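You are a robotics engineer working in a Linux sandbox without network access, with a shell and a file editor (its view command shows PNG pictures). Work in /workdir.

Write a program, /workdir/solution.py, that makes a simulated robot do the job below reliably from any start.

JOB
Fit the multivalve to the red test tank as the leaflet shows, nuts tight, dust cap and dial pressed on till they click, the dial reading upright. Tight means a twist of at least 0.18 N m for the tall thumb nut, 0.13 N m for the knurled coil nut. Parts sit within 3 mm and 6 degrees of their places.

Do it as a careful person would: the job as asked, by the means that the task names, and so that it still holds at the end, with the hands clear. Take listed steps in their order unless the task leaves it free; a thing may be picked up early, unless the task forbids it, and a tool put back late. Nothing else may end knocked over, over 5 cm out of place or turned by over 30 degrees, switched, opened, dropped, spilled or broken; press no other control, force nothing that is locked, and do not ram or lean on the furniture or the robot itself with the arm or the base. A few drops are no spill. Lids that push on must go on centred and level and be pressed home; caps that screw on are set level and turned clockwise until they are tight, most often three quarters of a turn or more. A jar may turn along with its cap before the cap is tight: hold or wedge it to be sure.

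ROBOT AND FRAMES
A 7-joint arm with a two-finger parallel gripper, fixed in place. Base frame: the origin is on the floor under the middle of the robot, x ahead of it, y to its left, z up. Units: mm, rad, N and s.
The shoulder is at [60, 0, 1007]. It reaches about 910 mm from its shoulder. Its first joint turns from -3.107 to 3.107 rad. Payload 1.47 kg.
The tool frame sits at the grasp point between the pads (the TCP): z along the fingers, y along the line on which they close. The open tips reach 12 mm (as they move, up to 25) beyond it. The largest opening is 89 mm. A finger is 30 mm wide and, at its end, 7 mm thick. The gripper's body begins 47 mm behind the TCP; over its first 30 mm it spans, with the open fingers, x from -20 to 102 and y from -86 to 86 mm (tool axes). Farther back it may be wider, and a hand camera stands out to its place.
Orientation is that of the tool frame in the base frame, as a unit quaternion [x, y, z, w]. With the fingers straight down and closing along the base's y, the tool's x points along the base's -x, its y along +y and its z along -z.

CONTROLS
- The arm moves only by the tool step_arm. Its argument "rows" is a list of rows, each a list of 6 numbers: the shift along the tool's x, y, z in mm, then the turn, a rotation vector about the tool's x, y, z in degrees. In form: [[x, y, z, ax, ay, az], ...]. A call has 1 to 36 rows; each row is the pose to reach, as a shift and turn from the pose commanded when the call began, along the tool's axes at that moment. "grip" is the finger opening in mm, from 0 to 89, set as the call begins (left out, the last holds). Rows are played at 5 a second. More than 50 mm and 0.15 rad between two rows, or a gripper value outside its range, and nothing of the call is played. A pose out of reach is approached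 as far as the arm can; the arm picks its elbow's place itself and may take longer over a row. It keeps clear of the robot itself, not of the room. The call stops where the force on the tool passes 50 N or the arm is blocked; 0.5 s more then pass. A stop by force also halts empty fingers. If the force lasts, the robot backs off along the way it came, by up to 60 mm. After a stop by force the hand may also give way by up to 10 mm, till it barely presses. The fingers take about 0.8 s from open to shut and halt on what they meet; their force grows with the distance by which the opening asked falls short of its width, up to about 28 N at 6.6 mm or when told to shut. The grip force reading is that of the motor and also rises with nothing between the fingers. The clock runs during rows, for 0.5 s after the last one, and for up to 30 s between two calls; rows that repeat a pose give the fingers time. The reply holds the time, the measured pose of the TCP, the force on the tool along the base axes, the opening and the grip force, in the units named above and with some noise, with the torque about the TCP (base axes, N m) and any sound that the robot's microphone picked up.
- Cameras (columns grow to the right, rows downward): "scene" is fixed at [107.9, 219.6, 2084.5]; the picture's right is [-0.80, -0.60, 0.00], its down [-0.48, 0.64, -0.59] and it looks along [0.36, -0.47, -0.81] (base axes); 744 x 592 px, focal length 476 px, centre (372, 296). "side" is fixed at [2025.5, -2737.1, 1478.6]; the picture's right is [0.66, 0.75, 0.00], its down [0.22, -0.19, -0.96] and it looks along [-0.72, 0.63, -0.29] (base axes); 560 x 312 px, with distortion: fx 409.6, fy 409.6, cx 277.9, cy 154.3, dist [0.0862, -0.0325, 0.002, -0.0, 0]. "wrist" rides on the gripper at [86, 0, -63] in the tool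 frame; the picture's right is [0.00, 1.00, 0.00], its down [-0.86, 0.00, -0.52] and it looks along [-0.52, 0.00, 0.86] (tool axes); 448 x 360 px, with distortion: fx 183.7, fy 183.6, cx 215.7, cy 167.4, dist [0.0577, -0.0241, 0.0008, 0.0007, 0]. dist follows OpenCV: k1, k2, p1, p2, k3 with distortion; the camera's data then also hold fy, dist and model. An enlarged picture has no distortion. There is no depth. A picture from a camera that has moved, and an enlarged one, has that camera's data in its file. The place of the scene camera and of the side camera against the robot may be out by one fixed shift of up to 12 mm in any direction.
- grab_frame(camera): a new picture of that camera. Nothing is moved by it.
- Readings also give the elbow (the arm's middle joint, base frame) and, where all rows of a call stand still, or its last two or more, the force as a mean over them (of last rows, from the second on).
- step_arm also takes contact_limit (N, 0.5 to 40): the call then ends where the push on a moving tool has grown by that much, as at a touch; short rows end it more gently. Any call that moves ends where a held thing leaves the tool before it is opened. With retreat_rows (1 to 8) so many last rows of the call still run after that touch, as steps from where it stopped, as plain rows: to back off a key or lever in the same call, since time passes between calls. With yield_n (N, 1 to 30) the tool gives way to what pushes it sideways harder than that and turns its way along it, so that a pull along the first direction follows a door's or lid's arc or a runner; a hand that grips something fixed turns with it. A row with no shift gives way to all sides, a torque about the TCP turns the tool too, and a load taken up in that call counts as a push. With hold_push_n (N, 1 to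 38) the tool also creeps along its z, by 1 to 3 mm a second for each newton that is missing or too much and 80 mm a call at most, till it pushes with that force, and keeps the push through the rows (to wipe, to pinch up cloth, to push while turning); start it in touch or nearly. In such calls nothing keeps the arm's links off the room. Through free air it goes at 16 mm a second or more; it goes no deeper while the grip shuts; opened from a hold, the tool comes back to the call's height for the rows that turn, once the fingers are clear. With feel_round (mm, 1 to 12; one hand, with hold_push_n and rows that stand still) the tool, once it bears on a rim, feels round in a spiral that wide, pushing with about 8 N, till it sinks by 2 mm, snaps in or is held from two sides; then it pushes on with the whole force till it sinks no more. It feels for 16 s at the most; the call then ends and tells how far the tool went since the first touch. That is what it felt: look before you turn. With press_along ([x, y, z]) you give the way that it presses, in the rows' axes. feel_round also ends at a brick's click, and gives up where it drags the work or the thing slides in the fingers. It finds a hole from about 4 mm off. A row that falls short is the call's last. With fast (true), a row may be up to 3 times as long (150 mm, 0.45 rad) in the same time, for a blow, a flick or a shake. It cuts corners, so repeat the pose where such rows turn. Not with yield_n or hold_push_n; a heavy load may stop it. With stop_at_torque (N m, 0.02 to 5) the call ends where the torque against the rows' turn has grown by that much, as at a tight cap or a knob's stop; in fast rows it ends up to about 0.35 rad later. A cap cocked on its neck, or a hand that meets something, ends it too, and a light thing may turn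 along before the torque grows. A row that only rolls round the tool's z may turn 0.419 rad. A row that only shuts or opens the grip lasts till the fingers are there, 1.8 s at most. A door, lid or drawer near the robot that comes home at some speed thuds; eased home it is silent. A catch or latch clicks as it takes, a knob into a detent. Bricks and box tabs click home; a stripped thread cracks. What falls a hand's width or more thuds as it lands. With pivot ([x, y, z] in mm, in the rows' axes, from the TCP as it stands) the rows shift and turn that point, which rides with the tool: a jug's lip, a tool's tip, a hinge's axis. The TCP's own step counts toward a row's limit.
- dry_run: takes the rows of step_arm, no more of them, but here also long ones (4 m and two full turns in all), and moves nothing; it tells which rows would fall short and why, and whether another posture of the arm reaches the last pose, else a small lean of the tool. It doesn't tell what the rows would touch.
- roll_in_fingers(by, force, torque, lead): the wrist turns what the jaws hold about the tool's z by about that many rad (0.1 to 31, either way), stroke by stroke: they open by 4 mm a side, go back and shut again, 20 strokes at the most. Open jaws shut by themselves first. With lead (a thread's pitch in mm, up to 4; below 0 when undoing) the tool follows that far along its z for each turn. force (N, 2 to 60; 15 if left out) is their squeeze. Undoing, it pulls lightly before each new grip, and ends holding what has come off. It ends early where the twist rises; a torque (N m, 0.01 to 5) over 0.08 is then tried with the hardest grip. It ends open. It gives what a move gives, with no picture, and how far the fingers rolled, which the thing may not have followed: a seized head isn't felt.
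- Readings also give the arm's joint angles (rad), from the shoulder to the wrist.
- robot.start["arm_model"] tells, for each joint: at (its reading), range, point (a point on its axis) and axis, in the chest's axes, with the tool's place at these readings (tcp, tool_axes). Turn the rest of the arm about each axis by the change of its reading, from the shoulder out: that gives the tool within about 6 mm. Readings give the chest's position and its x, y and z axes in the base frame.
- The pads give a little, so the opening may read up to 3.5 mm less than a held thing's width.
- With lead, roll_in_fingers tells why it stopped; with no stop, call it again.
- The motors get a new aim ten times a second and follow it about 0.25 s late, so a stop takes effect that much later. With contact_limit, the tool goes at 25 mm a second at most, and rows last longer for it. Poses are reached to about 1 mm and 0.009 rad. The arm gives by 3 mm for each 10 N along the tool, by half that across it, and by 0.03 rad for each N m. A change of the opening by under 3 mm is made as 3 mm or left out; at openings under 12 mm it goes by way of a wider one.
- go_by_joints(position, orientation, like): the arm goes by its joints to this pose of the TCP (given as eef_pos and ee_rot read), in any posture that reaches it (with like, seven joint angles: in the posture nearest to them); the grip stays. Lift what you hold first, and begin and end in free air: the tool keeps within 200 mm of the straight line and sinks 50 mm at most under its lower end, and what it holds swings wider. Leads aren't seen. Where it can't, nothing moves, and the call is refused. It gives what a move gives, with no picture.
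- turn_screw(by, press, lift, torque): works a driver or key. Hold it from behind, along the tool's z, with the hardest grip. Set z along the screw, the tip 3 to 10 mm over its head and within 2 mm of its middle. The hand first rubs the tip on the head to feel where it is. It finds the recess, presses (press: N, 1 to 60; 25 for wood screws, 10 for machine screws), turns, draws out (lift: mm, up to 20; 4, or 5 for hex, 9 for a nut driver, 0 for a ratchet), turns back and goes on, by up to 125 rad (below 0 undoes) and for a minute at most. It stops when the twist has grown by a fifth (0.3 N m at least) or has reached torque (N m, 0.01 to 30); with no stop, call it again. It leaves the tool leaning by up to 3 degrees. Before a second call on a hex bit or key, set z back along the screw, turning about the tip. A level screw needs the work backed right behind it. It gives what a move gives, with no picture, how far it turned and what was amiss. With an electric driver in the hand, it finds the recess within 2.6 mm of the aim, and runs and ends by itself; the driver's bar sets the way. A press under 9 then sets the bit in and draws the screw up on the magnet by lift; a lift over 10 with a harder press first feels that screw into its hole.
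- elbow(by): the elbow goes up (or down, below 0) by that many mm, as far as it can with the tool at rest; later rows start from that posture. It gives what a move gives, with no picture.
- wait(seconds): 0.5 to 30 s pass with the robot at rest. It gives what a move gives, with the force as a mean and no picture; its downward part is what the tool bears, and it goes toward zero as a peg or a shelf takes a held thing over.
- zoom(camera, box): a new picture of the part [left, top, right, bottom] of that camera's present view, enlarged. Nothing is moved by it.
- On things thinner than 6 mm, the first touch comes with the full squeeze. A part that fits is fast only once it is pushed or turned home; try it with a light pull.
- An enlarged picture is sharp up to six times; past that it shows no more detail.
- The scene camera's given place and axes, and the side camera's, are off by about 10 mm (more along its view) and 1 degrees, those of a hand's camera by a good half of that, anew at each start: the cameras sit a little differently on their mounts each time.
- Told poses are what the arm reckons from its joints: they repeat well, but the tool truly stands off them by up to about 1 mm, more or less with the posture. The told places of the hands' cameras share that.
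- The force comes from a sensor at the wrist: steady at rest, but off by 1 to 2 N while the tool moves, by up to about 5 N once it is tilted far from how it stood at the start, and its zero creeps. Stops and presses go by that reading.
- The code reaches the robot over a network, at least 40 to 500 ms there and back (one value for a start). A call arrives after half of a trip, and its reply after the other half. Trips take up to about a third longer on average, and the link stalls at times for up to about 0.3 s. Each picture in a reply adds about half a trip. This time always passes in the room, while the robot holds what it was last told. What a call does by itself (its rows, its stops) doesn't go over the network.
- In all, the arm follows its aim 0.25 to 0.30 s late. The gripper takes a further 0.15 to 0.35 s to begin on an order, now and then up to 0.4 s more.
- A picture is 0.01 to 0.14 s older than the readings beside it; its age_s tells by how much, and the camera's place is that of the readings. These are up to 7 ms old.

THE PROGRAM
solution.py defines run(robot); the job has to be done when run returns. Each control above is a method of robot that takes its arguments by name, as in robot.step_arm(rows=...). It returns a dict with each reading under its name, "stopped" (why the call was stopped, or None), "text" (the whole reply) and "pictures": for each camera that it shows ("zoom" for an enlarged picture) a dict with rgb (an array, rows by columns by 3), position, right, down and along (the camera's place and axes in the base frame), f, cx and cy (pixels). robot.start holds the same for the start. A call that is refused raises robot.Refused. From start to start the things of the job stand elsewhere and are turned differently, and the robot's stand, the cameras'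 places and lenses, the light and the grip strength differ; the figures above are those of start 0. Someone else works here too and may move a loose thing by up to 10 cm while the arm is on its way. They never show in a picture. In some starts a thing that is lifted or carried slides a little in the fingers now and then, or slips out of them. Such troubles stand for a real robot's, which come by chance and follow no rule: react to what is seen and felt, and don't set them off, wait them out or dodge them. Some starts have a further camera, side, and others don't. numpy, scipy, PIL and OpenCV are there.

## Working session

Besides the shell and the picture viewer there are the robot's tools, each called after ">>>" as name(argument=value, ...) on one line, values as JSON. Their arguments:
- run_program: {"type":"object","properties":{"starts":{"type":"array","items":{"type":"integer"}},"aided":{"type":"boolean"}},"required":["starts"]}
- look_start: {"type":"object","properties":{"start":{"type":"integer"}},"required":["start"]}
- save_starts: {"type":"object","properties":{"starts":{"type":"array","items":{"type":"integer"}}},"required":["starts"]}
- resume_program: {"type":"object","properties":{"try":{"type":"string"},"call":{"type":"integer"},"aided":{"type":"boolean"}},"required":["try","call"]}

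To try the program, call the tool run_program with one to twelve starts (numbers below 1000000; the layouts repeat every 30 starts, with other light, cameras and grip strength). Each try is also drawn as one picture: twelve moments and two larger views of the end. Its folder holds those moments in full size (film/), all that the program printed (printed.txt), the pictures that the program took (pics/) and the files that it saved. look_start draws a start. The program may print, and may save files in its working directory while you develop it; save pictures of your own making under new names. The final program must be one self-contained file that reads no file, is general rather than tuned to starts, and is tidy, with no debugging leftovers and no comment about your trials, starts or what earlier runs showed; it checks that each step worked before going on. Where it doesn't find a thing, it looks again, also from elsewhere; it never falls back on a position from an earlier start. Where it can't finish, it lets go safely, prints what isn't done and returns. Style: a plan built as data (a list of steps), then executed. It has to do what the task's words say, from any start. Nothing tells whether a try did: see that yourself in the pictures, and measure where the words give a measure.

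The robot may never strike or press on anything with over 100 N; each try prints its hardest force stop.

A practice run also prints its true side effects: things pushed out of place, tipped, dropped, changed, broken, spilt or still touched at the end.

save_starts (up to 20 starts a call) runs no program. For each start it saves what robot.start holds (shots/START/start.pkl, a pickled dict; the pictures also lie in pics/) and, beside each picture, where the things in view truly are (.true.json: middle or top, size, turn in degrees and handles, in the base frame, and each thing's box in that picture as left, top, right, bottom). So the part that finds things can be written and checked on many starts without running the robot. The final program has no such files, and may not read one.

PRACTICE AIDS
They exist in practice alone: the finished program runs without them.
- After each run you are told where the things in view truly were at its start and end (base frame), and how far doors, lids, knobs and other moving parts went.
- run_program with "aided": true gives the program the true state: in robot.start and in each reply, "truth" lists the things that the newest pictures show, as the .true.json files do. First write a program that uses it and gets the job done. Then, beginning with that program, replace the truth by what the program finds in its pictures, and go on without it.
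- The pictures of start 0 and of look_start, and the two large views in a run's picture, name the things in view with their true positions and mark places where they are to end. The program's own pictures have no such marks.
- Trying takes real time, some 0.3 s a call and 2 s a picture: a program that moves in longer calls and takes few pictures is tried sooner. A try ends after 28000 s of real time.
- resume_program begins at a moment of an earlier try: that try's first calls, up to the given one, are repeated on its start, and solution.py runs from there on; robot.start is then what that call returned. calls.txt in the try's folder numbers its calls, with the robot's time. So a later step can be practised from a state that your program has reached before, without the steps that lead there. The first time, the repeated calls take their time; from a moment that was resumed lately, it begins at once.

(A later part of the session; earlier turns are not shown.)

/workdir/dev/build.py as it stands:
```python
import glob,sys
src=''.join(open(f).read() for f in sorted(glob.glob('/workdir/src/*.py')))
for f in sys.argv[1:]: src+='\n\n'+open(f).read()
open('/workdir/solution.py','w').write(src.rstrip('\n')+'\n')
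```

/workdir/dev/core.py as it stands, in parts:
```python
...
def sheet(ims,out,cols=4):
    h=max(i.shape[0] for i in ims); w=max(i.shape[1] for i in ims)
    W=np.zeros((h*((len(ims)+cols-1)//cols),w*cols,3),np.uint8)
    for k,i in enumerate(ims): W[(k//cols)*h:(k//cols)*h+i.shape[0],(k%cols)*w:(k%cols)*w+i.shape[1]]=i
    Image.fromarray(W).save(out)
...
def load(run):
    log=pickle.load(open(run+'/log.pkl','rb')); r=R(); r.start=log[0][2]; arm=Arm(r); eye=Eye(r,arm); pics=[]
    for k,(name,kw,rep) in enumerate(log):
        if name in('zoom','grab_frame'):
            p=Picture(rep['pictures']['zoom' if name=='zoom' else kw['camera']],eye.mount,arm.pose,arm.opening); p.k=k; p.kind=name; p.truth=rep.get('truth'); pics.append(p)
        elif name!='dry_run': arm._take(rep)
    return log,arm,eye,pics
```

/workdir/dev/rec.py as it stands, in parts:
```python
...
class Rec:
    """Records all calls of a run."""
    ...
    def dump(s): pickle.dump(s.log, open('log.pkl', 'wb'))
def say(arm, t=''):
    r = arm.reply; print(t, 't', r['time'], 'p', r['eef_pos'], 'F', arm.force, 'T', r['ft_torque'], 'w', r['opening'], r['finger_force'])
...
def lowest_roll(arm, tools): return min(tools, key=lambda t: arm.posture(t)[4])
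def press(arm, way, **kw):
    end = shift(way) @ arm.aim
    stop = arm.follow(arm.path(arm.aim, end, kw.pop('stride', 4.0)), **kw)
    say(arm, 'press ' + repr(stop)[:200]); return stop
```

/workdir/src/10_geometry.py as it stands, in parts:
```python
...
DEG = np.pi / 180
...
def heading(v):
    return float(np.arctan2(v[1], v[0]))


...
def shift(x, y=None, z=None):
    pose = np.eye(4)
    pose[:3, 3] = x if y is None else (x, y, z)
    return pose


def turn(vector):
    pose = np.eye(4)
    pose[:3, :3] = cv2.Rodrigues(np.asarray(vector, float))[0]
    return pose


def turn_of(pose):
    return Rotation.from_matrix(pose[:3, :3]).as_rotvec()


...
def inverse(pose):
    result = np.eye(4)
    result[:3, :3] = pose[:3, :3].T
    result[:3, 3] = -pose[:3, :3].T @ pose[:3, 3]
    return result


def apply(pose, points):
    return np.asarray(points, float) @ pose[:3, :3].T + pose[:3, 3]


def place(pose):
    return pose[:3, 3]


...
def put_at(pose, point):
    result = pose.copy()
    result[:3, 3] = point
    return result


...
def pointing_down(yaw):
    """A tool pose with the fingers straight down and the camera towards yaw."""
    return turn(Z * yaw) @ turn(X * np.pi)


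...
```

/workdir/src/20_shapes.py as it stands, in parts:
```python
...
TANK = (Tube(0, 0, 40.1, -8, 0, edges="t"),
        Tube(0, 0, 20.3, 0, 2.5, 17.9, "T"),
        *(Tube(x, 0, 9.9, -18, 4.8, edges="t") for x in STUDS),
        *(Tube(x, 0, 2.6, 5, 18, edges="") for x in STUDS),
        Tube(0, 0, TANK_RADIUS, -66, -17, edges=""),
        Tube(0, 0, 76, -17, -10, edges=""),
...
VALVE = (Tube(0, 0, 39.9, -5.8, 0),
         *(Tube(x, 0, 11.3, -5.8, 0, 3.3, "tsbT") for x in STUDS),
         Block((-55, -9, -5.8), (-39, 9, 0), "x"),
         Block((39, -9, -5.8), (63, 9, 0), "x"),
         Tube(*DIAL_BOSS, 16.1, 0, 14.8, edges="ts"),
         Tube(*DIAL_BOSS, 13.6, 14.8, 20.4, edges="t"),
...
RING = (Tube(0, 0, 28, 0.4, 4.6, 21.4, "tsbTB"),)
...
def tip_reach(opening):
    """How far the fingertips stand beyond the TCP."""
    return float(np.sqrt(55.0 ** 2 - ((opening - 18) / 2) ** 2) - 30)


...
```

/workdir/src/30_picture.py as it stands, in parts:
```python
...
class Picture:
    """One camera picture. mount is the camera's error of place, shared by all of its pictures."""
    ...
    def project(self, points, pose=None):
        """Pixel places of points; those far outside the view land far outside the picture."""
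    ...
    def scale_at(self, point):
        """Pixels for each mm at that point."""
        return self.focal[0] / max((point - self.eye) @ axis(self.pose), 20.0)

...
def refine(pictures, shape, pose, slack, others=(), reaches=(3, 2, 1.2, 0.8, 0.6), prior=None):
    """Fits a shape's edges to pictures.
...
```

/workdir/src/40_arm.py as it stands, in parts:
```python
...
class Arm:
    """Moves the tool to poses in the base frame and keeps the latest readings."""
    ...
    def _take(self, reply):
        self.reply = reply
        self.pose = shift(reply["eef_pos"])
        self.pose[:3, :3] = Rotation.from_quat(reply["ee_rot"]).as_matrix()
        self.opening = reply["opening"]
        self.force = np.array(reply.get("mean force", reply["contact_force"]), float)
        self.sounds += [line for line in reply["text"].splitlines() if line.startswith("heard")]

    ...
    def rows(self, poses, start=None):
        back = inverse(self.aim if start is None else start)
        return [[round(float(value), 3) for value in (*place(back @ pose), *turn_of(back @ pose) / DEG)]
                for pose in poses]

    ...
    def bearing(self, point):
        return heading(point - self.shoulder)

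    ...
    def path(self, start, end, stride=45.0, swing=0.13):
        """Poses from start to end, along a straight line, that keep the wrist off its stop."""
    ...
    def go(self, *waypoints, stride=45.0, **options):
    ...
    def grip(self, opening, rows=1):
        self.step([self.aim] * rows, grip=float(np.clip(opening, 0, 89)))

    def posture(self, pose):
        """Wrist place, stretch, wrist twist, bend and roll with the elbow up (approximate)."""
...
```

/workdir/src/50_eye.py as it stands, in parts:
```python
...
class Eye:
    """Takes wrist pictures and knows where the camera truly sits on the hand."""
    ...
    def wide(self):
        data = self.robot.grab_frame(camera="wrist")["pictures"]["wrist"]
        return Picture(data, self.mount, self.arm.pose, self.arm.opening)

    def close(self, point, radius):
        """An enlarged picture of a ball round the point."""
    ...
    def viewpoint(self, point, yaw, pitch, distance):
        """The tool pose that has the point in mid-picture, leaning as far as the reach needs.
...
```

View /tmp/a.png

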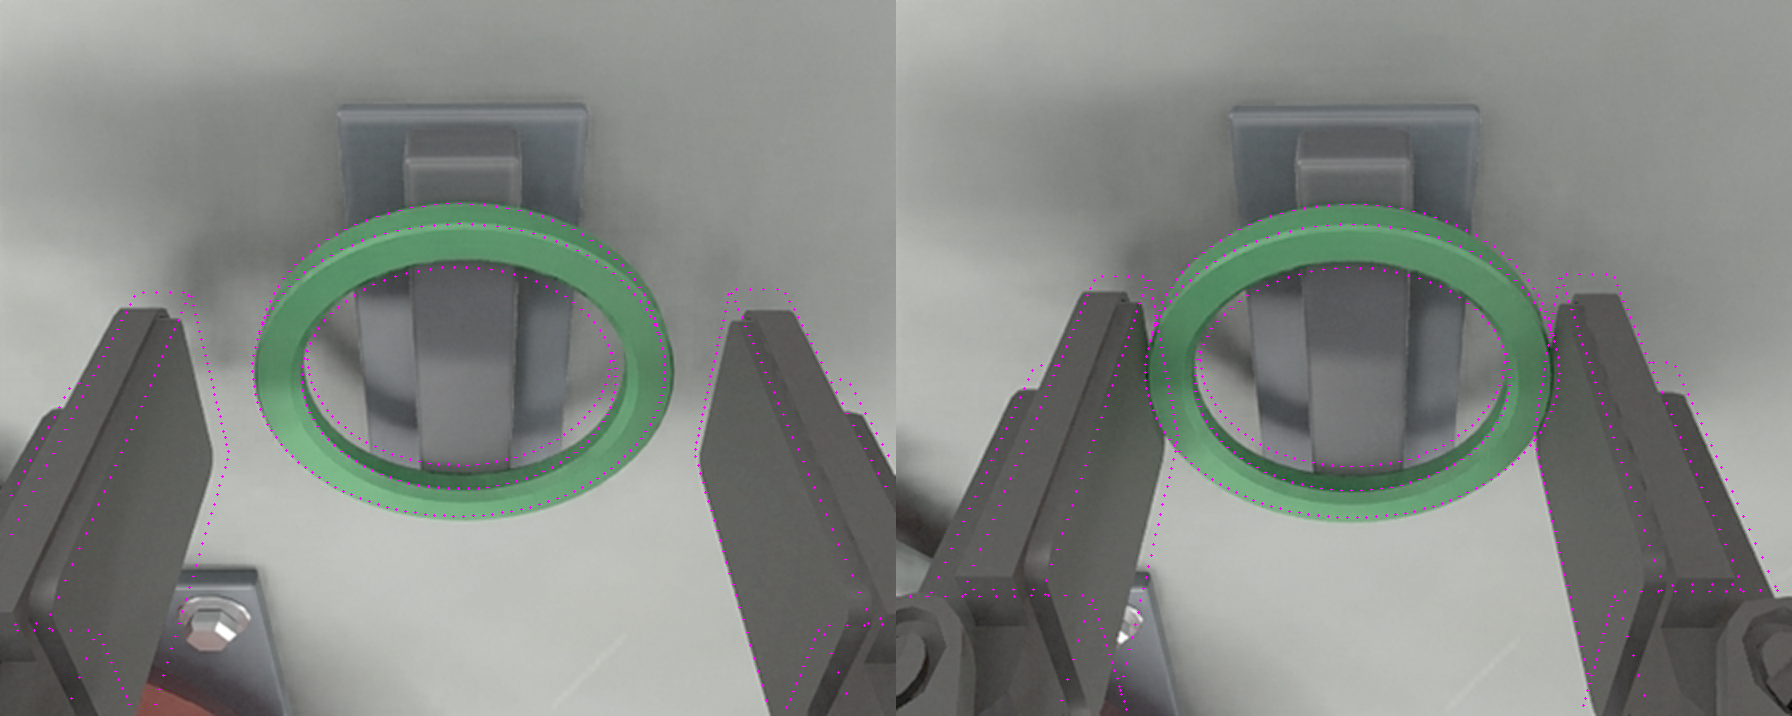

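```bash
cd /workdir && cat >> dev/rec.py <<'E'
def resumed(robot, run, upto):
    """Arm and eye as they were at that call of an earlier try."""
    log = pickle.load(open('/workdir/runs/%s/log.pkl' % run, 'rb'))[:upto + 1]
    now = robot.start
    robot.start = log[0][2]; robot.log = log
    arm = Arm(robot); eye = Eye(robot, arm)
    arm._take(now if 'eef_pos' in now else [r for n, _, r in log if 'eef_pos' in r][-1])
    arm.aim = arm.pose
    return arm, eye
def rel(a, b):
    g = inverse(a) @ b; return np.r_[place(g), turn_of(g) / DEG]
E
cat > dev/x3.py <<'E'
def run(robot):
    print(list(robot.start))
    robot = Rec(robot)
    try:
        arm, eye = resumed(robot, '012_start0', 14)
        tank = np.array([[0.70144, 0.71273, 0.0, 729.34244], [-0.71273, 0.70144, 0.0, 36.22473], [0.0, 0.0, 1.0, 811.29496], [0.0, 0.0, 0.0, 1.0]]); eye.mount[:] = [1.32739, -0.98988, 2.43052, -0.0015, 0.00172, 0.00452]
        ring = shift(747.37, -150.85, 752.3)
        yaw = heading(tank[:3, 0])
        tool = lowest_roll(arm, [shift(place(ring) + Z * (tip_reach(53) - 3)) @ pointing_down(yaw + k * np.pi) for k in (0, 1)])
        arm.go(shift(Z * 40) @ tool, grip=70); arm.go(tool, stride=15); say(arm, 'at ring')
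        for w in (58, 54, 50, 46):
            arm.grip(w, 2); say(arm, 'grip %d' % w); eye.close(place(ring), 50)
        arm.grip(60, 2); arm.grip(52, 2); say(arm, 'grip 52')
        held = inverse(arm.pose) @ ring
        arm.go(shift(Z * 30) @ tool, stride=15); say(arm, 'lifted')
        f = refine([eye.close(place(arm.pose @ held), 50)], RING, arm.pose @ held, (3, 3, 2, .05, .05, 0)); print('in hand', rel(arm.pose @ held, f.pose), f.quality)
        goal = shift(place(tank) - place(ring)) @ tool
        arm.go(put_at(tool, (*place(tool)[:2], place(goal)[2] + 40)), shift(Z * 40) @ goal); arm.go(shift(Z * 8) @ goal, stride=15); say(arm, 'over')
        eye.close(place(tank), 50)
        press(arm, -Z * 9, contact_limit=4, stride=1.5); print('goal', place(goal))
        eye.close(place(tank), 50)
        arm.grip(70); arm.go(shift(Z * 50) @ goal)
        f = refine([eye.close(place(tank), 50)], RING, tank, (3, 3, 2, .05, .05, 0), [(TANK, tank)]); print('placed', rel(tank, f.pose), f.quality)
        valve = tank @ shift(210, 40, 0)
        arm.go(shift(Z * 110) @ goal, eye.viewpoint(place(valve), 0, 31 * DEG, 230), grip=89)
        f = refine([eye.close(place(valve), 95)], VALVE, valve, (5, 5, 2, .02, .02, .05)); print('valve', rel(valve, f.pose), f.quality)
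        say(arm, 'end')
    finally:
        robot.dump()
E
python3 dev/build.py dev/rec.py dev/x3.py
```

```text
(no output)
```

>>> resume_program(try="012_start0", call=14, aided=true)

```text
start 0: the program ran to its end; ended at 55 s after 24 calls; force stops 0; side effects: none; picture: runs/013_start0/film.png
truly, at the start (base frame, mm): seal ring middle [746.0, -152.0, 753.0], turned -45.0 degrees; multivalve middle [908.0, -88.0, 799.0], turned -45.0 degrees; valve coil middle [575.0, 217.0, 754.0], turned 79.0 degrees; tall thumb nut middle [773.0, -60.0, 753.0], turned 175.0 degrees; tall thumb nut middle [595.0, 118.0, 753.0], turned -162.0 degrees; dust cap middle [450.0, 61.0, 748.0], turned -84.0 degrees; level dial middle [644.0, 150.0, 748.0], turned 41.0 degrees; knurled coil nut middle [576.0, 6.0, 747.0], turned -159.0 degrees
truly, at the end (base frame, mm): seal ring middle [740.0, -159.0, 753.0], turned -43.0 degrees; multivalve middle [908.0, -88.0, 799.0], turned -45.0 degrees; valve coil middle [575.0, 217.0, 754.0], turned 79.0 degrees; tall thumb nut middle [773.0, -60.0, 753.0], turned 175.0 degrees; tall thumb nut middle [595.0, 118.0, 753.0], turned -162.0 degrees; dust cap middle [450.0, 61.0, 748.0], turned -84.0 degrees; level dial middle [644.0, 150.0, 748.0], turned 41.0 degrees; knurled coil nut middle [576.0, 6.0, 747.0], turned -159.0 degrees; multivalve leaflet middle [964.0, 112.0, 873.0], turned -38.0 degrees; guide tube middle [1163.0, -208.0, 764.0], turned -28.0 degrees; guide tube middle [1213.0, -159.0, 764.0], turned 6.0 degrees; guide tube middle [1216.0, -261.0, 764.0], turned -45.0 degrees; injector coil middle [1264.0, -98.0, 753.0], turned -65.0 degrees
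['stopped', 'text', 'time', 'eef_pos', 'ee_rot', 'contact_force', 'ft_torque', 'opening', 'finger_force', 'joint angles', 'elbow', 'chest position', 'chest axes', '4.08 times; it has an f, cx and cy of its own', 'truth', 'pictures', 'arm_model']
at ring t 32.6 p [747.5, -149.9, 771.1] F [ 0.1  0.2 -0.3] T [-0.03, 0.0, 0.0] w 69.9 0.0
grip 58 t 34.0 p [747.6, -150.1, 771.4] F [ 0.05  0.05 -0.14] T [-0.02, -0.02, 0.0] w 58.1 0.1
grip 54 t 35.1 p [747.6, -150.1, 771.4] F [ 0.04  0.08 -0.13] T [-0.02, 0.0, 0.0] w 54.0 0.5
grip 50 t 36.7 p [747.9, -150.2, 771.7] F [0.   0.06 0.38] T [-0.04, -0.01, 0.0] w 48.3 0.5
grip 46 t 38.2 p [747.8, -150.2, 771.6] F [-0.01  0.06  0.3 ] T [-0.02, 0.0, 0.0] w 45.6 1.1
grip 52 t 41.2 p [747.8, -150.2, 771.6] F [-0.06  0.06 -0.02] T [0.01, -0.03, 0.0] w 52.1 0.4
lifted t 42.4 p [747.3, -151.2, 801.6] F [-0.3  0.1  0. ] T [-0.02, -0.05, 0.0] w 51.6 0.1
in hand [-0.63 -0.67  0.86  0.02  0.17 -0.  ] 0.10501836599535277
over t 46.3 p [729.3, 36.0, 838.7] F [-0.2  0.1  0. ] T [-0.01, -0.04, 0.0] w 51.6 0.1
   !! 32 step_arm ["stopped in row 8: the force on the tool changed by as much as was asked; the commanded pose now lies on the row's line, as far along as the tool got"]
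press "stopped in row 8: the force on the tool changed by as much as was asked; the commanded pose now lies on the row's line, as far along as the tool got" t 48.5 p [729.5, 36.1, 833.8] F [-0.4  0.   1. ] T [0.01, -0.06, 0.01] w 51.6 0.4
goal [729.34  36.22 830.44]
placed [ 0.12  0.39 -1.    0.73 -3.27  0.  ] 0.28809096649259236
valve [-0.12  1.63  0.8  -0.13  0.03 -0.06] 0.7354590031067059
end t 54.4 p [864.5, -81.2, 942.2] F [-0.2 -1.7  1.8] T [0.24, 0.12, 0.14] w 88.8 0.1
```

```bash
cd /workdir && cat > dev/t3.py <<'E'
import sys; sys.path.insert(0,'/workdir/dev')
from core import *
log,arm,eye,pics=load('runs/013_start0')
ims=[]
for p in pics:
    if 15<p.k<30:
        p.rgb=(255*(p.rgb/255.)**0.55).astype(np.uint8)
        ims.append(cv2.resize(p.rgb,None,fx=1.4,fy=1.4))
sheet(ims,'/tmp/a.png',3)
E
python3 dev/t3.py
```

```text
(no output)
```

View /tmp/a.png

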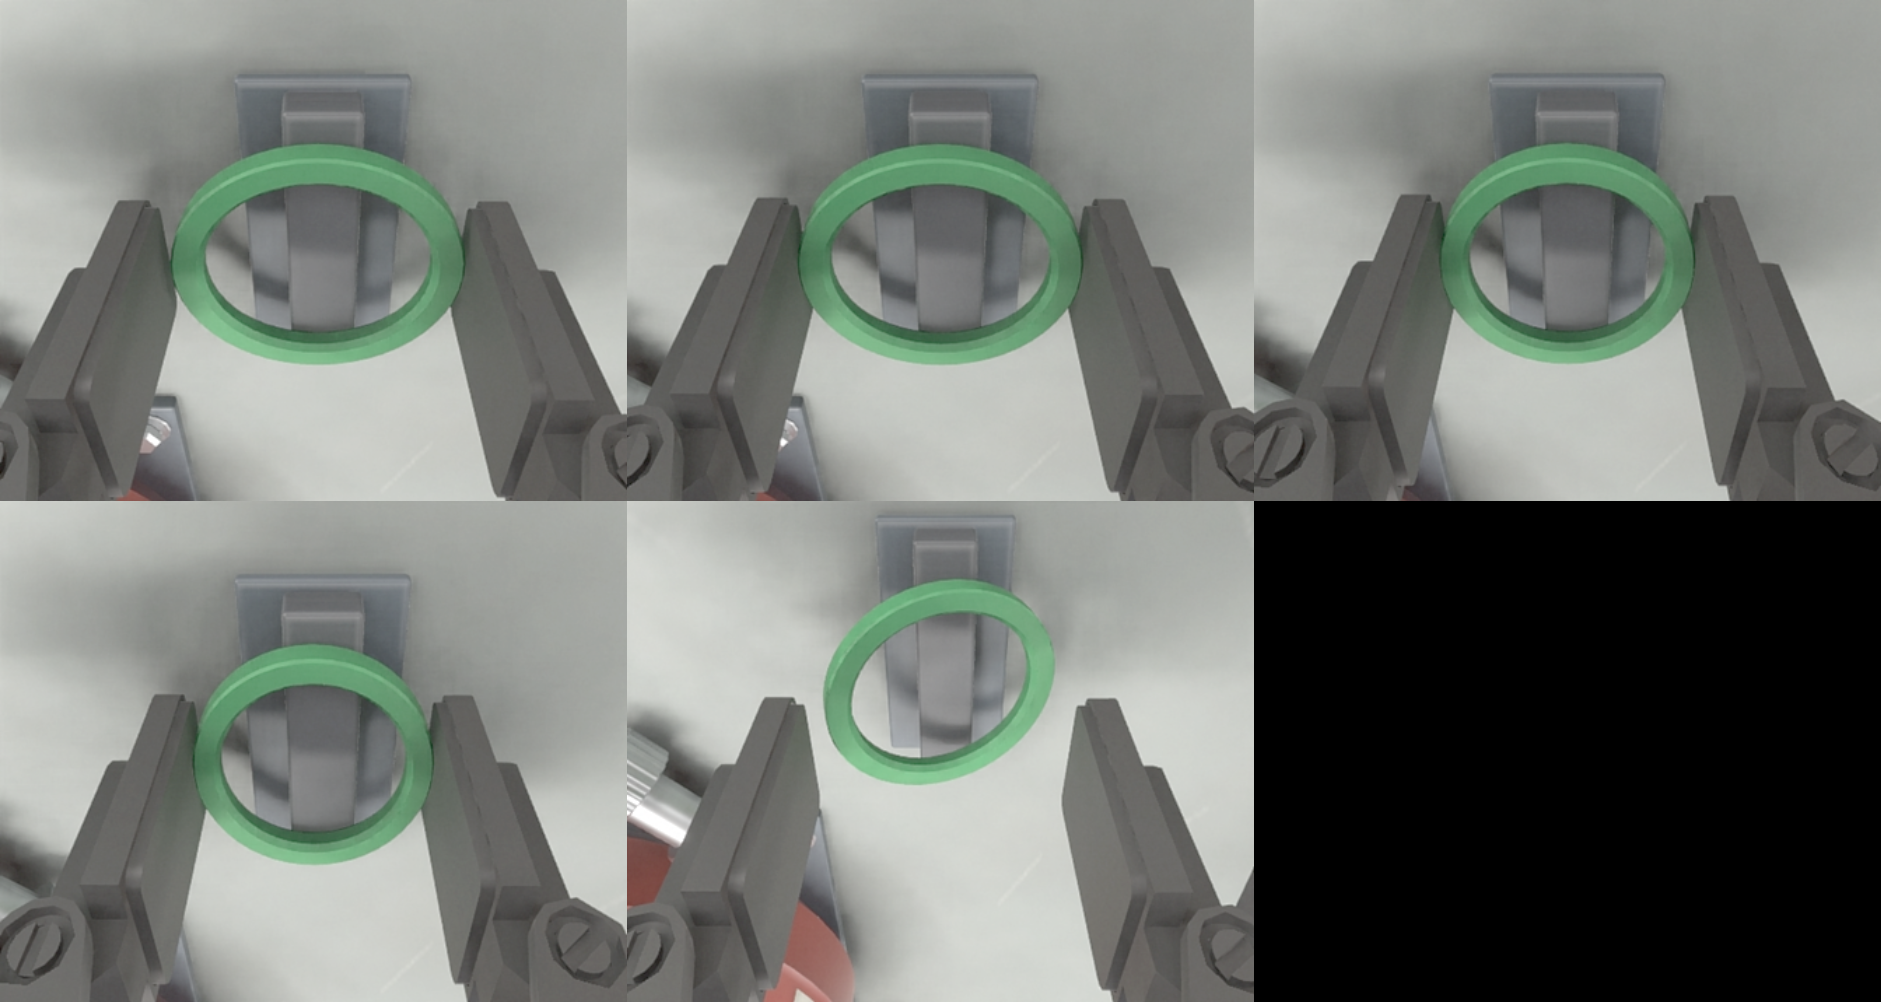

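```bash
cd /workdir && cat > dev/x3.py <<'E'
def run(robot):
    robot = Rec(robot)
    try:
        arm, eye = resumed(robot, '012_start0', 14)
        tank = np.array([[0.70144, 0.71273, 0.0, 729.34244], [-0.71273, 0.70144, 0.0, 36.22473], [0.0, 0.0, 1.0, 811.29496], [0.0, 0.0, 0.0, 1.0]]); eye.mount[:] = [1.32739, -0.98988, 2.43052, -0.0015, 0.00172, 0.00452]
        ring = shift(747.37, -150.85, 752.3)
        yaw = heading(tank[:3, 0])
        tool = lowest_roll(arm, [shift(place(ring) + Z * (tip_reach(42) - 3)) @ pointing_down(yaw + k * np.pi) for k in (0, 1)])
        arm.go(shift(Z * 40) @ tool, grip=70); arm.go(tool, stride=15); say(arm, 'at ring')
        for w in (42,):
            arm.grip(w, 3); say(arm, 'grip %d' % w); eye.close(place(ring), 50)
        held = inverse(arm.pose) @ ring
        arm.go(shift(Z * 30) @ tool, stride=15); say(arm, 'lifted')
        eye.close(place(arm.pose @ held), 50)
        goal = shift(place(tank) - place(ring)) @ tool
        arm.go(put_at(tool, (*place(tool)[:2], place(goal)[2] + 40)), shift(Z * 40) @ goal); arm.go(shift(Z * 10) @ goal, stride=15); say(arm, 'over')
        eye.close(place(tank), 50)
        press(arm, -Z * 9, contact_limit=2, stride=1.0); print('goal', place(goal))
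        eye.close(place(tank), 50)
        for w in (50, 56, 64):
            arm.grip(w, 2); say(arm, 'grip %d' % w); eye.close(place(tank), 50)
        arm.go(shift(Z * 50) @ goal)
        f = refine([eye.close(place(tank), 50)], RING, tank, (3, 3, 2, .05, .05, 0), [(TANK, tank)]); print('placed', rel(tank, f.pose), f.quality)
        valve = tank @ shift(210, 40, 0)
        arm.go(shift(Z * 110) @ goal, eye.viewpoint(place(valve), 0, 31 * DEG, 230), grip=89)
        f = refine([eye.close(place(valve), 95)], VALVE, valve, (5, 5, 2, .02, .02, .05)); print('valve', rel(valve, f.pose), f.quality)
        say(arm, 'end')
    finally:
        robot.dump()
E
python3 dev/build.py dev/rec.py dev/x3.py
cat > dev/show.py <<'E'
import sys,glob; sys.path.insert(0,'/workdir/dev')
from core import *
run=sorted(glob.glob('/workdir/runs/*'))[-1] if sys.argv[1]=='last' else glob.glob('/workdir/runs/'+sys.argv[1]+'*')[0]
log,arm,eye,pics=load(run)
a=int(sys.argv[2]) if len(sys.argv)>2 else 0
b=int(sys.argv[3]) if len(sys.argv)>3 else 10**6
ims=[]
for p in pics:
    if a<=p.k<=b:
        im=(255*(p.rgb/255.)**0.7).astype(np.uint8); cv2.putText(im,str(p.k),(4,16),0,0.55,(255,255,0),2); ims.append(im)
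sheet(ims,'/tmp/a.png',int(sys.argv[4]) if len(sys.argv)>4 else 4)
E
```

```text
(no output)
```

>>> resume_program(try="012_start0", call=14, aided=true)

```text
start 0: the program ran to its end; ended at 51 s after 21 calls; force stops 0; side effects: none; picture: runs/014_start0/film.png
truly, at the start (base frame, mm): seal ring middle [746.0, -152.0, 753.0], turned -45.0 degrees; multivalve middle [908.0, -88.0, 799.0], turned -45.0 degrees; valve coil middle [575.0, 217.0, 754.0], turned 79.0 degrees; tall thumb nut middle [773.0, -60.0, 753.0], turned 175.0 degrees; tall thumb nut middle [595.0, 118.0, 753.0], turned -162.0 degrees; dust cap middle [450.0, 61.0, 748.0], turned -84.0 degrees; level dial middle [644.0, 150.0, 748.0], turned 41.0 degrees; knurled coil nut middle [576.0, 6.0, 747.0], turned -159.0 degrees
truly, at the end (base frame, mm): seal ring middle [737.0, -154.0, 753.0], turned -50.0 degrees; multivalve middle [908.0, -88.0, 799.0], turned -45.0 degrees; valve coil middle [575.0, 217.0, 754.0], turned 79.0 degrees; tall thumb nut middle [773.0, -60.0, 753.0], turned 175.0 degrees; tall thumb nut middle [595.0, 118.0, 753.0], turned -162.0 degrees; dust cap middle [450.0, 61.0, 748.0], turned -84.0 degrees; level dial middle [644.0, 150.0, 748.0], turned 41.0 degrees; knurled coil nut middle [576.0, 6.0, 747.0], turned -159.0 degrees; multivalve leaflet middle [964.0, 112.0, 873.0], turned -38.0 degrees; guide tube middle [1163.0, -208.0, 764.0], turned -28.0 degrees; guide tube middle [1213.0, -159.0, 764.0], turned 6.0 degrees; guide tube middle [1216.0, -261.0, 764.0], turned -45.0 degrees; injector coil middle [1264.0, -98.0, 753.0], turned -65.0 degrees
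at ring t 32.6 p [747.7, -150.9, 772.3] F [ 0.   0.2 -0.1] T [-0.04, -0.01, 0.0] w 69.9 0.0
grip 42 t 34.4 p [748.0, -151.0, 773.3] F [0.28 0.2  0.89] T [-0.01, -0.01, 0.0] w 42.4 1.2
lifted t 35.9 p [746.9, -150.5, 802.6] F [ 0.1  0.  -0.1] T [0.0, 0.01, 0.0] w 42.1 0.0
over t 39.7 p [729.2, 36.1, 842.0] F [0.  0.2 0. ] T [-0.03, -0.01, 0.01] w 42.1 0.0
   !! 24 step_arm ["stopped in row 8: the force on the tool changed by as much as was asked; the commanded pose now lies on the row's line, as far along as the tool got"]
press "stopped in row 8: the force on the tool changed by as much as was asked; the commanded pose now lies on the row's line, as far along as the tool got" t 41.9 p [729.5, 36.0, 838.3] F [-0.3  0.   0.5] T [-0.02, 0.02, 0.0] w 42.1 0.3
goal [729.34  36.22 831.97]
grip 50 t 43.4 p [729.5, 35.9, 838.3] F [-0.03  0.07  0.05] T [-0.04, 0.01, 0.0] w 50.0 0.1
grip 56 t 44.8 p [729.6, 36.1, 838.2] F [-0.01  0.07  0.07] T [0.0, -0.02, 0.0] w 55.9 0.1
grip 64 t 46.3 p [729.6, 36.0, 838.2] F [-0.05  0.06  0.09] T [-0.01, 0.01, 0.0] w 64.0 0.0
placed [-0.27  0.37 -0.34  0.39 -0.88 -0.  ] 0.337595517327262
valve [-0.25  1.74  0.49 -0.2  -0.05 -0.06] 0.7335949699465293
end t 50.9 p [864.2, -80.4, 943.4] F [-0.2 -1.7  1.8] T [0.23, 0.1, 0.14] w 88.8 0.0
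```

```bash
cd /workdir && python3 dev/show.py last 15 33
```

```text
(no output)
```

View /tmp/a.png

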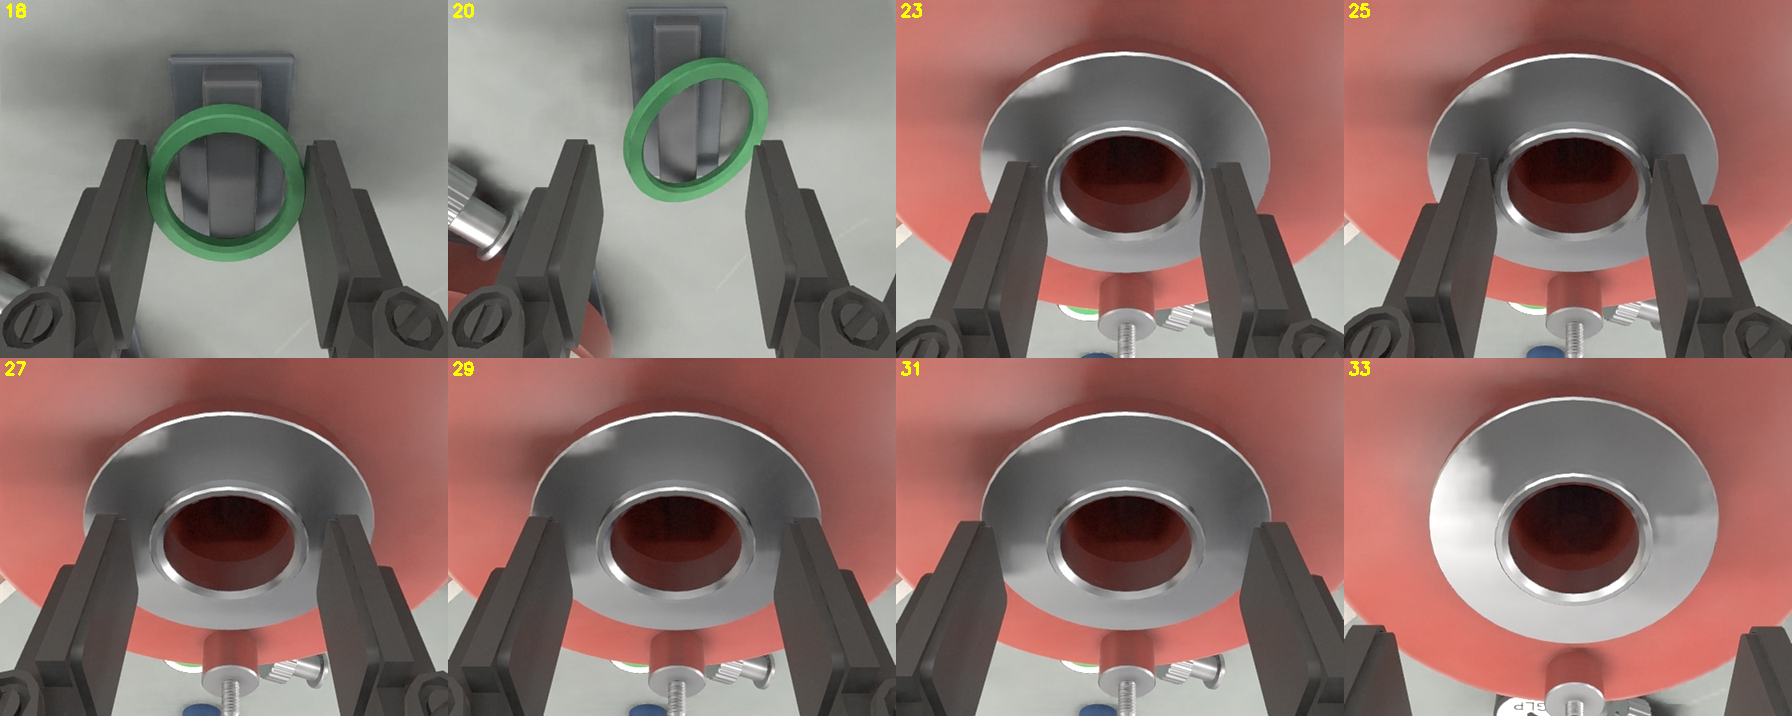

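```bash
cd /workdir && cat > dev/x3.py <<'E'
def run(robot):
    robot = Rec(robot)
    try:
        arm, eye = resumed(robot, '012_start0', 14)
        tank = np.array([[0.70144, 0.71273, 0.0, 729.34244], [-0.71273, 0.70144, 0.0, 36.22473], [0.0, 0.0, 1.0, 811.29496], [0.0, 0.0, 0.0, 1.0]]); eye.mount[:] = [1.32739, -0.98988, 2.43052, -0.0015, 0.00172, 0.00452]
        ring = shift(747.37, -150.85, 752.3)
        yaw = heading(tank[:3, 0])
        tool = lowest_roll(arm, [shift(place(ring) - tank[:3, 1] * 21.3 + Z * (tip_reach(20))) @ pointing_down(yaw + k * np.pi) for k in (0, 1)])
        arm.go(shift(Z * 40) @ tool, grip=24); arm.go(shift(Z * 7) @ tool, stride=15); say(arm, 'at ring')
        press(arm, -Z * 10, contact_limit=2, stride=1.0); print('tool', place(tool))
        eye.close(place(ring), 50)
        arm.grip(0, 2); say(arm, 'grip'); eye.close(place(ring), 50)
        held = inverse(arm.pose) @ ring
        arm.go(shift(Z * 30) @ tool, stride=15); say(arm, 'lifted')
        f = refine([eye.close(place(arm.pose @ held), 50)], RING, arm.pose @ held, (3, 3, 2, .05, .05, 0)); print('in hand', rel(arm.pose @ held, f.pose), f.quality)
        held = inverse(arm.pose) @ f.pose
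        goal = shift(place(tank) - place(tool @ held)) @ tool
        arm.go(put_at(tool, (*place(tool)[:2], place(goal)[2] + 40)), shift(Z * 40) @ goal); arm.go(shift(Z * 10) @ goal, stride=15); say(arm, 'over')
        eye.close(place(tank), 50)
        press(arm, -Z * 9, contact_limit=2, stride=1.0); print('goal', place(goal))
        eye.close(place(tank), 50)
        for w in (20,):
            arm.grip(w, 2); say(arm, 'grip %d' % w); eye.close(place(tank), 50)
        arm.go(shift(Z * 50) @ goal)
        f = refine([eye.close(place(tank), 50)], RING, tank, (3, 3, 2, .05, .05, 0), [(TANK, tank)]); print('placed', rel(tank, f.pose), f.quality)
        valve = tank @ shift(210, 40, 0)
        arm.go(shift(Z * 110) @ goal, eye.viewpoint(place(valve), 0, 31 * DEG, 230), grip=89)
        f = refine([eye.close(place(valve), 95)], VALVE, valve, (5, 5, 2, .02, .02, .05)); print('valve', rel(valve, f.pose), f.quality)
        say(arm, 'end')
    finally:
        robot.dump()
E
python3 dev/build.py dev/rec.py dev/x3.py
```

```text
(no output)
```

>>> resume_program(try="012_start0", call=14, aided=true)

```text
start 0: the program ran to its end; ended at 51 s after 19 calls; force stops 0; side effects: none; picture: runs/015_start0/film.png
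truly, at the start (base frame, mm): seal ring middle [746.0, -152.0, 753.0], turned -45.0 degrees; multivalve middle [908.0, -88.0, 799.0], turned -45.0 degrees; valve coil middle [575.0, 217.0, 754.0], turned 79.0 degrees; tall thumb nut middle [773.0, -60.0, 753.0], turned 175.0 degrees; tall thumb nut middle [595.0, 118.0, 753.0], turned -162.0 degrees; dust cap middle [450.0, 61.0, 748.0], turned -84.0 degrees; level dial middle [644.0, 150.0, 748.0], turned 41.0 degrees; knurled coil nut middle [576.0, 6.0, 747.0], turned -159.0 degrees
truly, at the end (base frame, mm): seal ring middle [728.0, 35.0, 812.0], turned -45.0 degrees; multivalve middle [908.0, -88.0, 799.0], turned -45.0 degrees; valve coil middle [575.0, 217.0, 754.0], turned 79.0 degrees; tall thumb nut middle [773.0, -60.0, 753.0], turned 175.0 degrees; tall thumb nut middle [595.0, 118.0, 753.0], turned -162.0 degrees; dust cap middle [450.0, 61.0, 748.0], turned -84.0 degrees; level dial middle [644.0, 150.0, 748.0], turned 41.0 degrees; knurled coil nut middle [576.0, 6.0, 747.0], turned -159.0 degrees; multivalve leaflet middle [964.0, 112.0, 873.0], turned -38.0 degrees; guide tube middle [1163.0, -208.0, 764.0], turned -28.0 degrees; guide tube middle [1213.0, -159.0, 764.0], turned 6.0 degrees; guide tube middle [1216.0, -261.0, 764.0], turned -45.0 degrees; injector coil middle [1264.0, -98.0, 753.0], turned -65.0 degrees
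at ring t 32.6 p [732.3, -165.6, 784.0] F [ 0.   0.2 -0.1] T [-0.03, -0.01, 0.01] w 24.3 0.0
   !! 17 step_arm ["stopped in row 10: the force on the tool changed by as much as was asked; the commanded pose now lies on the row's line, as far along as the tool got"]
press "stopped in row 10: the force on the tool changed by as much as was asked; the commanded pose now lies on the row's line, as far along as the tool got" t 35.1 p [732.6, -165.9, 777.4] F [-0.3  0.1  0.5] T [-0.01, -0.02, 0.01] w 24.3 0.0
tool [ 732.19 -165.79  777.29]
grip t 36.9 p [732.6, -165.9, 777.4] F [-0.03  0.17  0.27] T [-0.01, 0.01, 0.01] w 11.6 28.0
lifted t 38.2 p [732.1, -165.7, 807.3] F [0.1 0.  0. ] T [-0.01, 0.01, 0.0] w 11.6 27.3
in hand [ 1.49  1.1  -0.87 -2.79 -0.77 -0.  ] 0.5276414731915856
over t 41.9 p [712.6, 21.0, 846.6] F [0.  0.3 0. ] T [-0.04, 0.0, 0.0] w 11.6 27.7
   !! 26 step_arm ["stopped in row 11: the force on the tool changed by as much as was asked; the commanded pose now lies on the row's line, as far along as the tool got"]
press "stopped in row 11: the force on the tool changed by as much as was asked; the commanded pose now lies on the row's line, as far along as the tool got" t 44.8 p [713.4, 20.4, 840.2] F [0.1 0.  0.5] T [0.01, -0.01, 0.01] w 11.6 28.0
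goal [713.06  20.09 837.26]
grip 20 t 46.3 p [713.4, 20.4, 840.1] F [0.   0.07 0.18] T [-0.03, 0.0, 0.0] w 20.8 0.1
placed [ 0.45 -0.33  1.06 -0.05  0.24  0.  ] 0.7843101229098562
valve [-0.04  1.66  0.7  -0.12  0.   -0.07] 0.7376185984817744
end t 51.0 p [864.6, -80.5, 941.8] F [-0.1 -1.7  1.8] T [0.25, 0.12, 0.14] w 88.8 0.1
```

```bash
cd /workdir && python3 dev/show.py last 15 33
```

```text
(no output)
```

View /tmp/a.png

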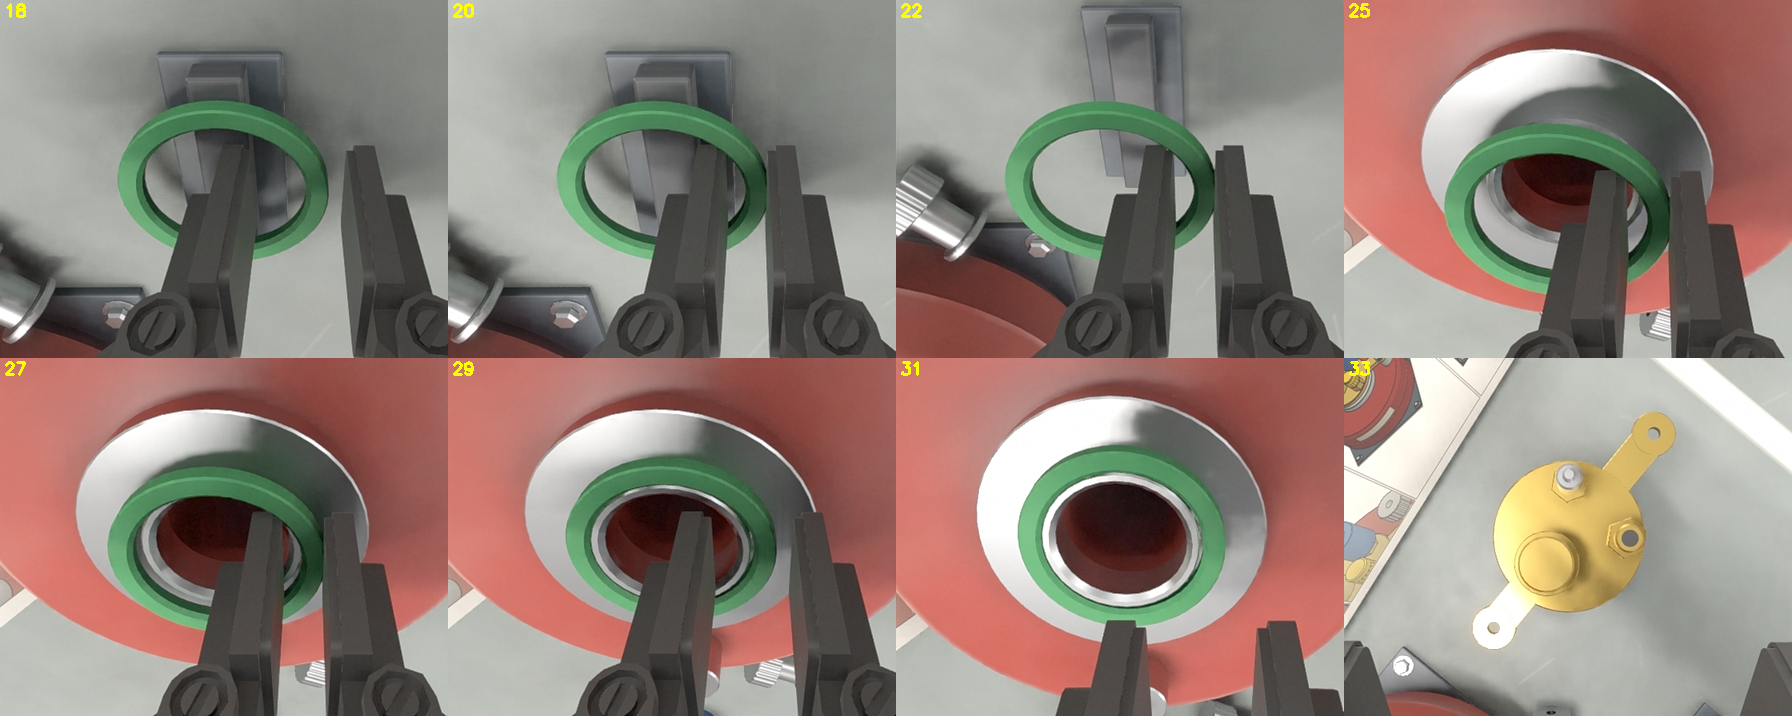

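```bash
cd /workdir && cat > dev/x4.py <<'E'
def run(robot):
    robot = Rec(robot)
    try:
        arm, eye = resumed(robot, '015_start0', 33)
        tank = np.array([[0.70144, 0.71273, 0.0, 729.34244], [-0.71273, 0.70144, 0.0, 36.22473], [0.0, 0.0, 1.0, 811.29496], [0.0, 0.0, 0.0, 1.0]]); eye.mount[:] = [1.32739, -0.98988, 2.43052, -0.0015, 0.00172, 0.00452]
        valve = tank @ shift(210, 41.7, 0.7)
        lean = 39 * DEG
        # low corner of the pad at 8.5 under the flange top
        tool = shift(place(valve) - Z * 8.5) @ pointing_down(arm.bearing(place(valve))) @ turn(Y * lean) @ shift(14, 0, -tip_reach(80))
        print(arm.posture(tool)[1:], arm.posture(shift(Z * 70) @ tool)[1:])
        r = robot.dry_run(rows=arm.rows([tool, shift(Z * 70) @ tool])); print(r['text'][:600], list(r))
        arm.go(shift(Z * 50) @ tool, grip=89); arm.go(tool, stride=10); say(arm, 'at valve')
        eye.wide()
        arm.grip(0, 2); say(arm, 'grip')
        held = inverse(arm.pose) @ valve
        f = refine([eye.wide()], VALVE, arm.pose @ held, (3, 3, 2, .05, .05, .05)); print('gripped', rel(arm.pose @ held, f.pose), f.quality)
        arm.go(shift(Z * 75) @ tool, stride=12); say(arm, 'lifted')
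        f = refine([eye.wide()], VALVE, arm.pose @ held, (3, 3, 2, .05, .05, .05)); print('in hand', rel(arm.pose @ held, f.pose), f.quality)
        held = inverse(arm.pose) @ f.pose
        goal = tank @ shift(Z * 11) @ inverse(held)
        arm.go(shift(Z * 90) @ tool, shift(Z * 80) @ goal); say(arm, 'over')
        f = refine([eye.wide()], VALVE, arm.pose @ held, (3, 3, 2, .05, .05, .05)); print('in hand', rel(arm.pose @ held, f.pose), f.quality)
        s = robot.start['pictures'].get('side')
        for cam in ('side', 'scene'):
            p = Picture(robot.start['pictures'][cam]); u, v = p.project(place(tank) + Z * 40); h = 80 * p.scale_at(place(tank))
            robot.zoom(camera=cam, box=[int(u - 1.6 * h), int(v - h), int(u + 1.6 * h), int(v + h)])
        held = inverse(arm.pose) @ f.pose
        goal = tank @ shift(Z * 11) @ inverse(held)
        arm.go(shift(Z * 65) @ goal)
        press(arm, -Z * 50, contact_limit=4, stride=5); print('goal', place(goal))
        f = refine([eye.wide()], VALVE, arm.pose @ held, (3, 3, 2, .05, .05, .05)); print('in hand', rel(arm.pose @ held, f.pose), f.quality, 'to tank', rel(tank, f.pose))
        eye.close(apply(tank, (70.3, 0, 20)), 25)
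        press(arm, -Z * 20, contact_limit=4, stride=2); print('goal', place(goal))
        f = refine([eye.wide()], VALVE, arm.pose @ held, (3, 3, 2, .05, .05, .05)); print('in hand', rel(arm.pose @ held, f.pose), f.quality, 'to tank', rel(tank, f.pose))
        eye.close(apply(tank, (70.3, 0, 20)), 25)
        say(arm, 'end')
    finally:
        robot.dump()
E
python3 dev/build.py dev/rec.py dev/x4.py
```

```text
(no output)
```

>>> resume_program(try="015_start0", call=33, aided=true)

```text
start 0: the program ran to its end; ended at 71 s after 19 calls; force stops 0; side effects: mv valve is still touched; picture: runs/016_start0/film.png
truly, at the start (base frame, mm): seal ring middle [746.0, -152.0, 753.0], turned -45.0 degrees; multivalve middle [908.0, -88.0, 799.0], turned -45.0 degrees; valve coil middle [575.0, 217.0, 754.0], turned 79.0 degrees; tall thumb nut middle [773.0, -60.0, 753.0], turned 175.0 degrees; tall thumb nut middle [595.0, 118.0, 753.0], turned -162.0 degrees; dust cap middle [450.0, 61.0, 748.0], turned -84.0 degrees; level dial middle [644.0, 150.0, 748.0], turned 41.0 degrees; knurled coil nut middle [576.0, 6.0, 747.0], turned -159.0 degrees
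truly, at the end (base frame, mm): multivalve middle [731.0, 32.0, 810.0], turned -45.0 degrees; valve coil middle [575.0, 217.0, 754.0], turned 79.0 degrees; tall thumb nut middle [773.0, -60.0, 753.0], turned 175.0 degrees; tall thumb nut middle [595.0, 118.0, 753.0], turned -162.0 degrees; dust cap middle [450.0, 61.0, 748.0], turned -84.0 degrees; level dial middle [644.0, 150.0, 748.0], turned 41.0 degrees; multivalve leaflet middle [964.0, 112.0, 873.0], turned -38.0 degrees
(638.5935398032371, 2.0000333891527342e-06, 0.44564495915570534, 2.0000333891527342e-06) (638.167639035904, 2.0000333891527342e-06, 0.5519772074850557, 2.0000888986069337e-06)
   !! 34 dry_run ['every row is in reach']
every row is in reach ['stopped', 'text', 'every row is in reach', 'truth', 'pictures']
at valve t 54.6 p [907.4, -84.3, 824.5] F [-0.1 -2.1  2.3] T [0.28, 0.2, 0.21] w 88.8 0.0
grip t 57.1 p [907.3, -84.7, 824.7] F [-0.22 -2.38  2.43] T [0.29, 0.18, 0.23] w 79.1 28.0
gripped [-0.6  -0.43  0.29  0.59  0.36  0.35] 0.7192225078007287
lifted t 59.5 p [907.9, -84.2, 899.1] F [-0.3 -2.2 -3.4] T [0.29, 0.18, 0.21] w 79.1 27.4
in hand [-0.5  -0.16  0.03  1.05 -0.14  0.57] 0.7323559169272118
over t 62.4 p [731.0, 36.1, 915.6] F [-0.3 -2.1 -3.2] T [0.29, 0.17, 0.2] w 79.1 28.1
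in hand [ 0.12  0.04  0.49 -0.04 -0.11 -0.06] 0.7393162019464347
press '' t 67.7 p [730.8, 35.0, 849.3] F [-0.3 -2.  -3.3] T [0.28, 0.16, 0.2] w 79.1 28.4
goal [730.83  35.64 834.46]
in hand [-0.5   0.2  -0.04  0.03 -0.04  0.03] 0.7115249497495093 to tank [-0.04 -0.3  25.79 -0.12 -0.18  0.02]
   !! 50 step_arm ["stopped in row 10: the force on the tool changed by as much as was asked; the commanded pose now lies on the row's line, as far along as the tool got"]
press "stopped in row 10: the force on the tool changed by as much as was asked; the commanded pose now lies on the row's line, as far along as the tool got" t 70.5 p [730.1, 35.6, 835.6] F [-1.1 -1.9 -1. ] T [0.33, 0.15, 0.22] w 79.1 28.5
goal [730.83  35.64 834.46]
in hand [-0.08  0.08 -0.06 -0.3   0.03  0.2 ] 0.6842861561684361 to tank [-0.55 -0.49 12.08 -0.37 -0.04  0.23]
end t 70.5 p [730.1, 35.6, 835.6] F [-1.1 -1.9 -1. ] T [0.33, 0.15, 0.22] w 79.1 28.5
```

```bash
cd /workdir && python3 dev/show.py last 34
```

```text
(no output)
```

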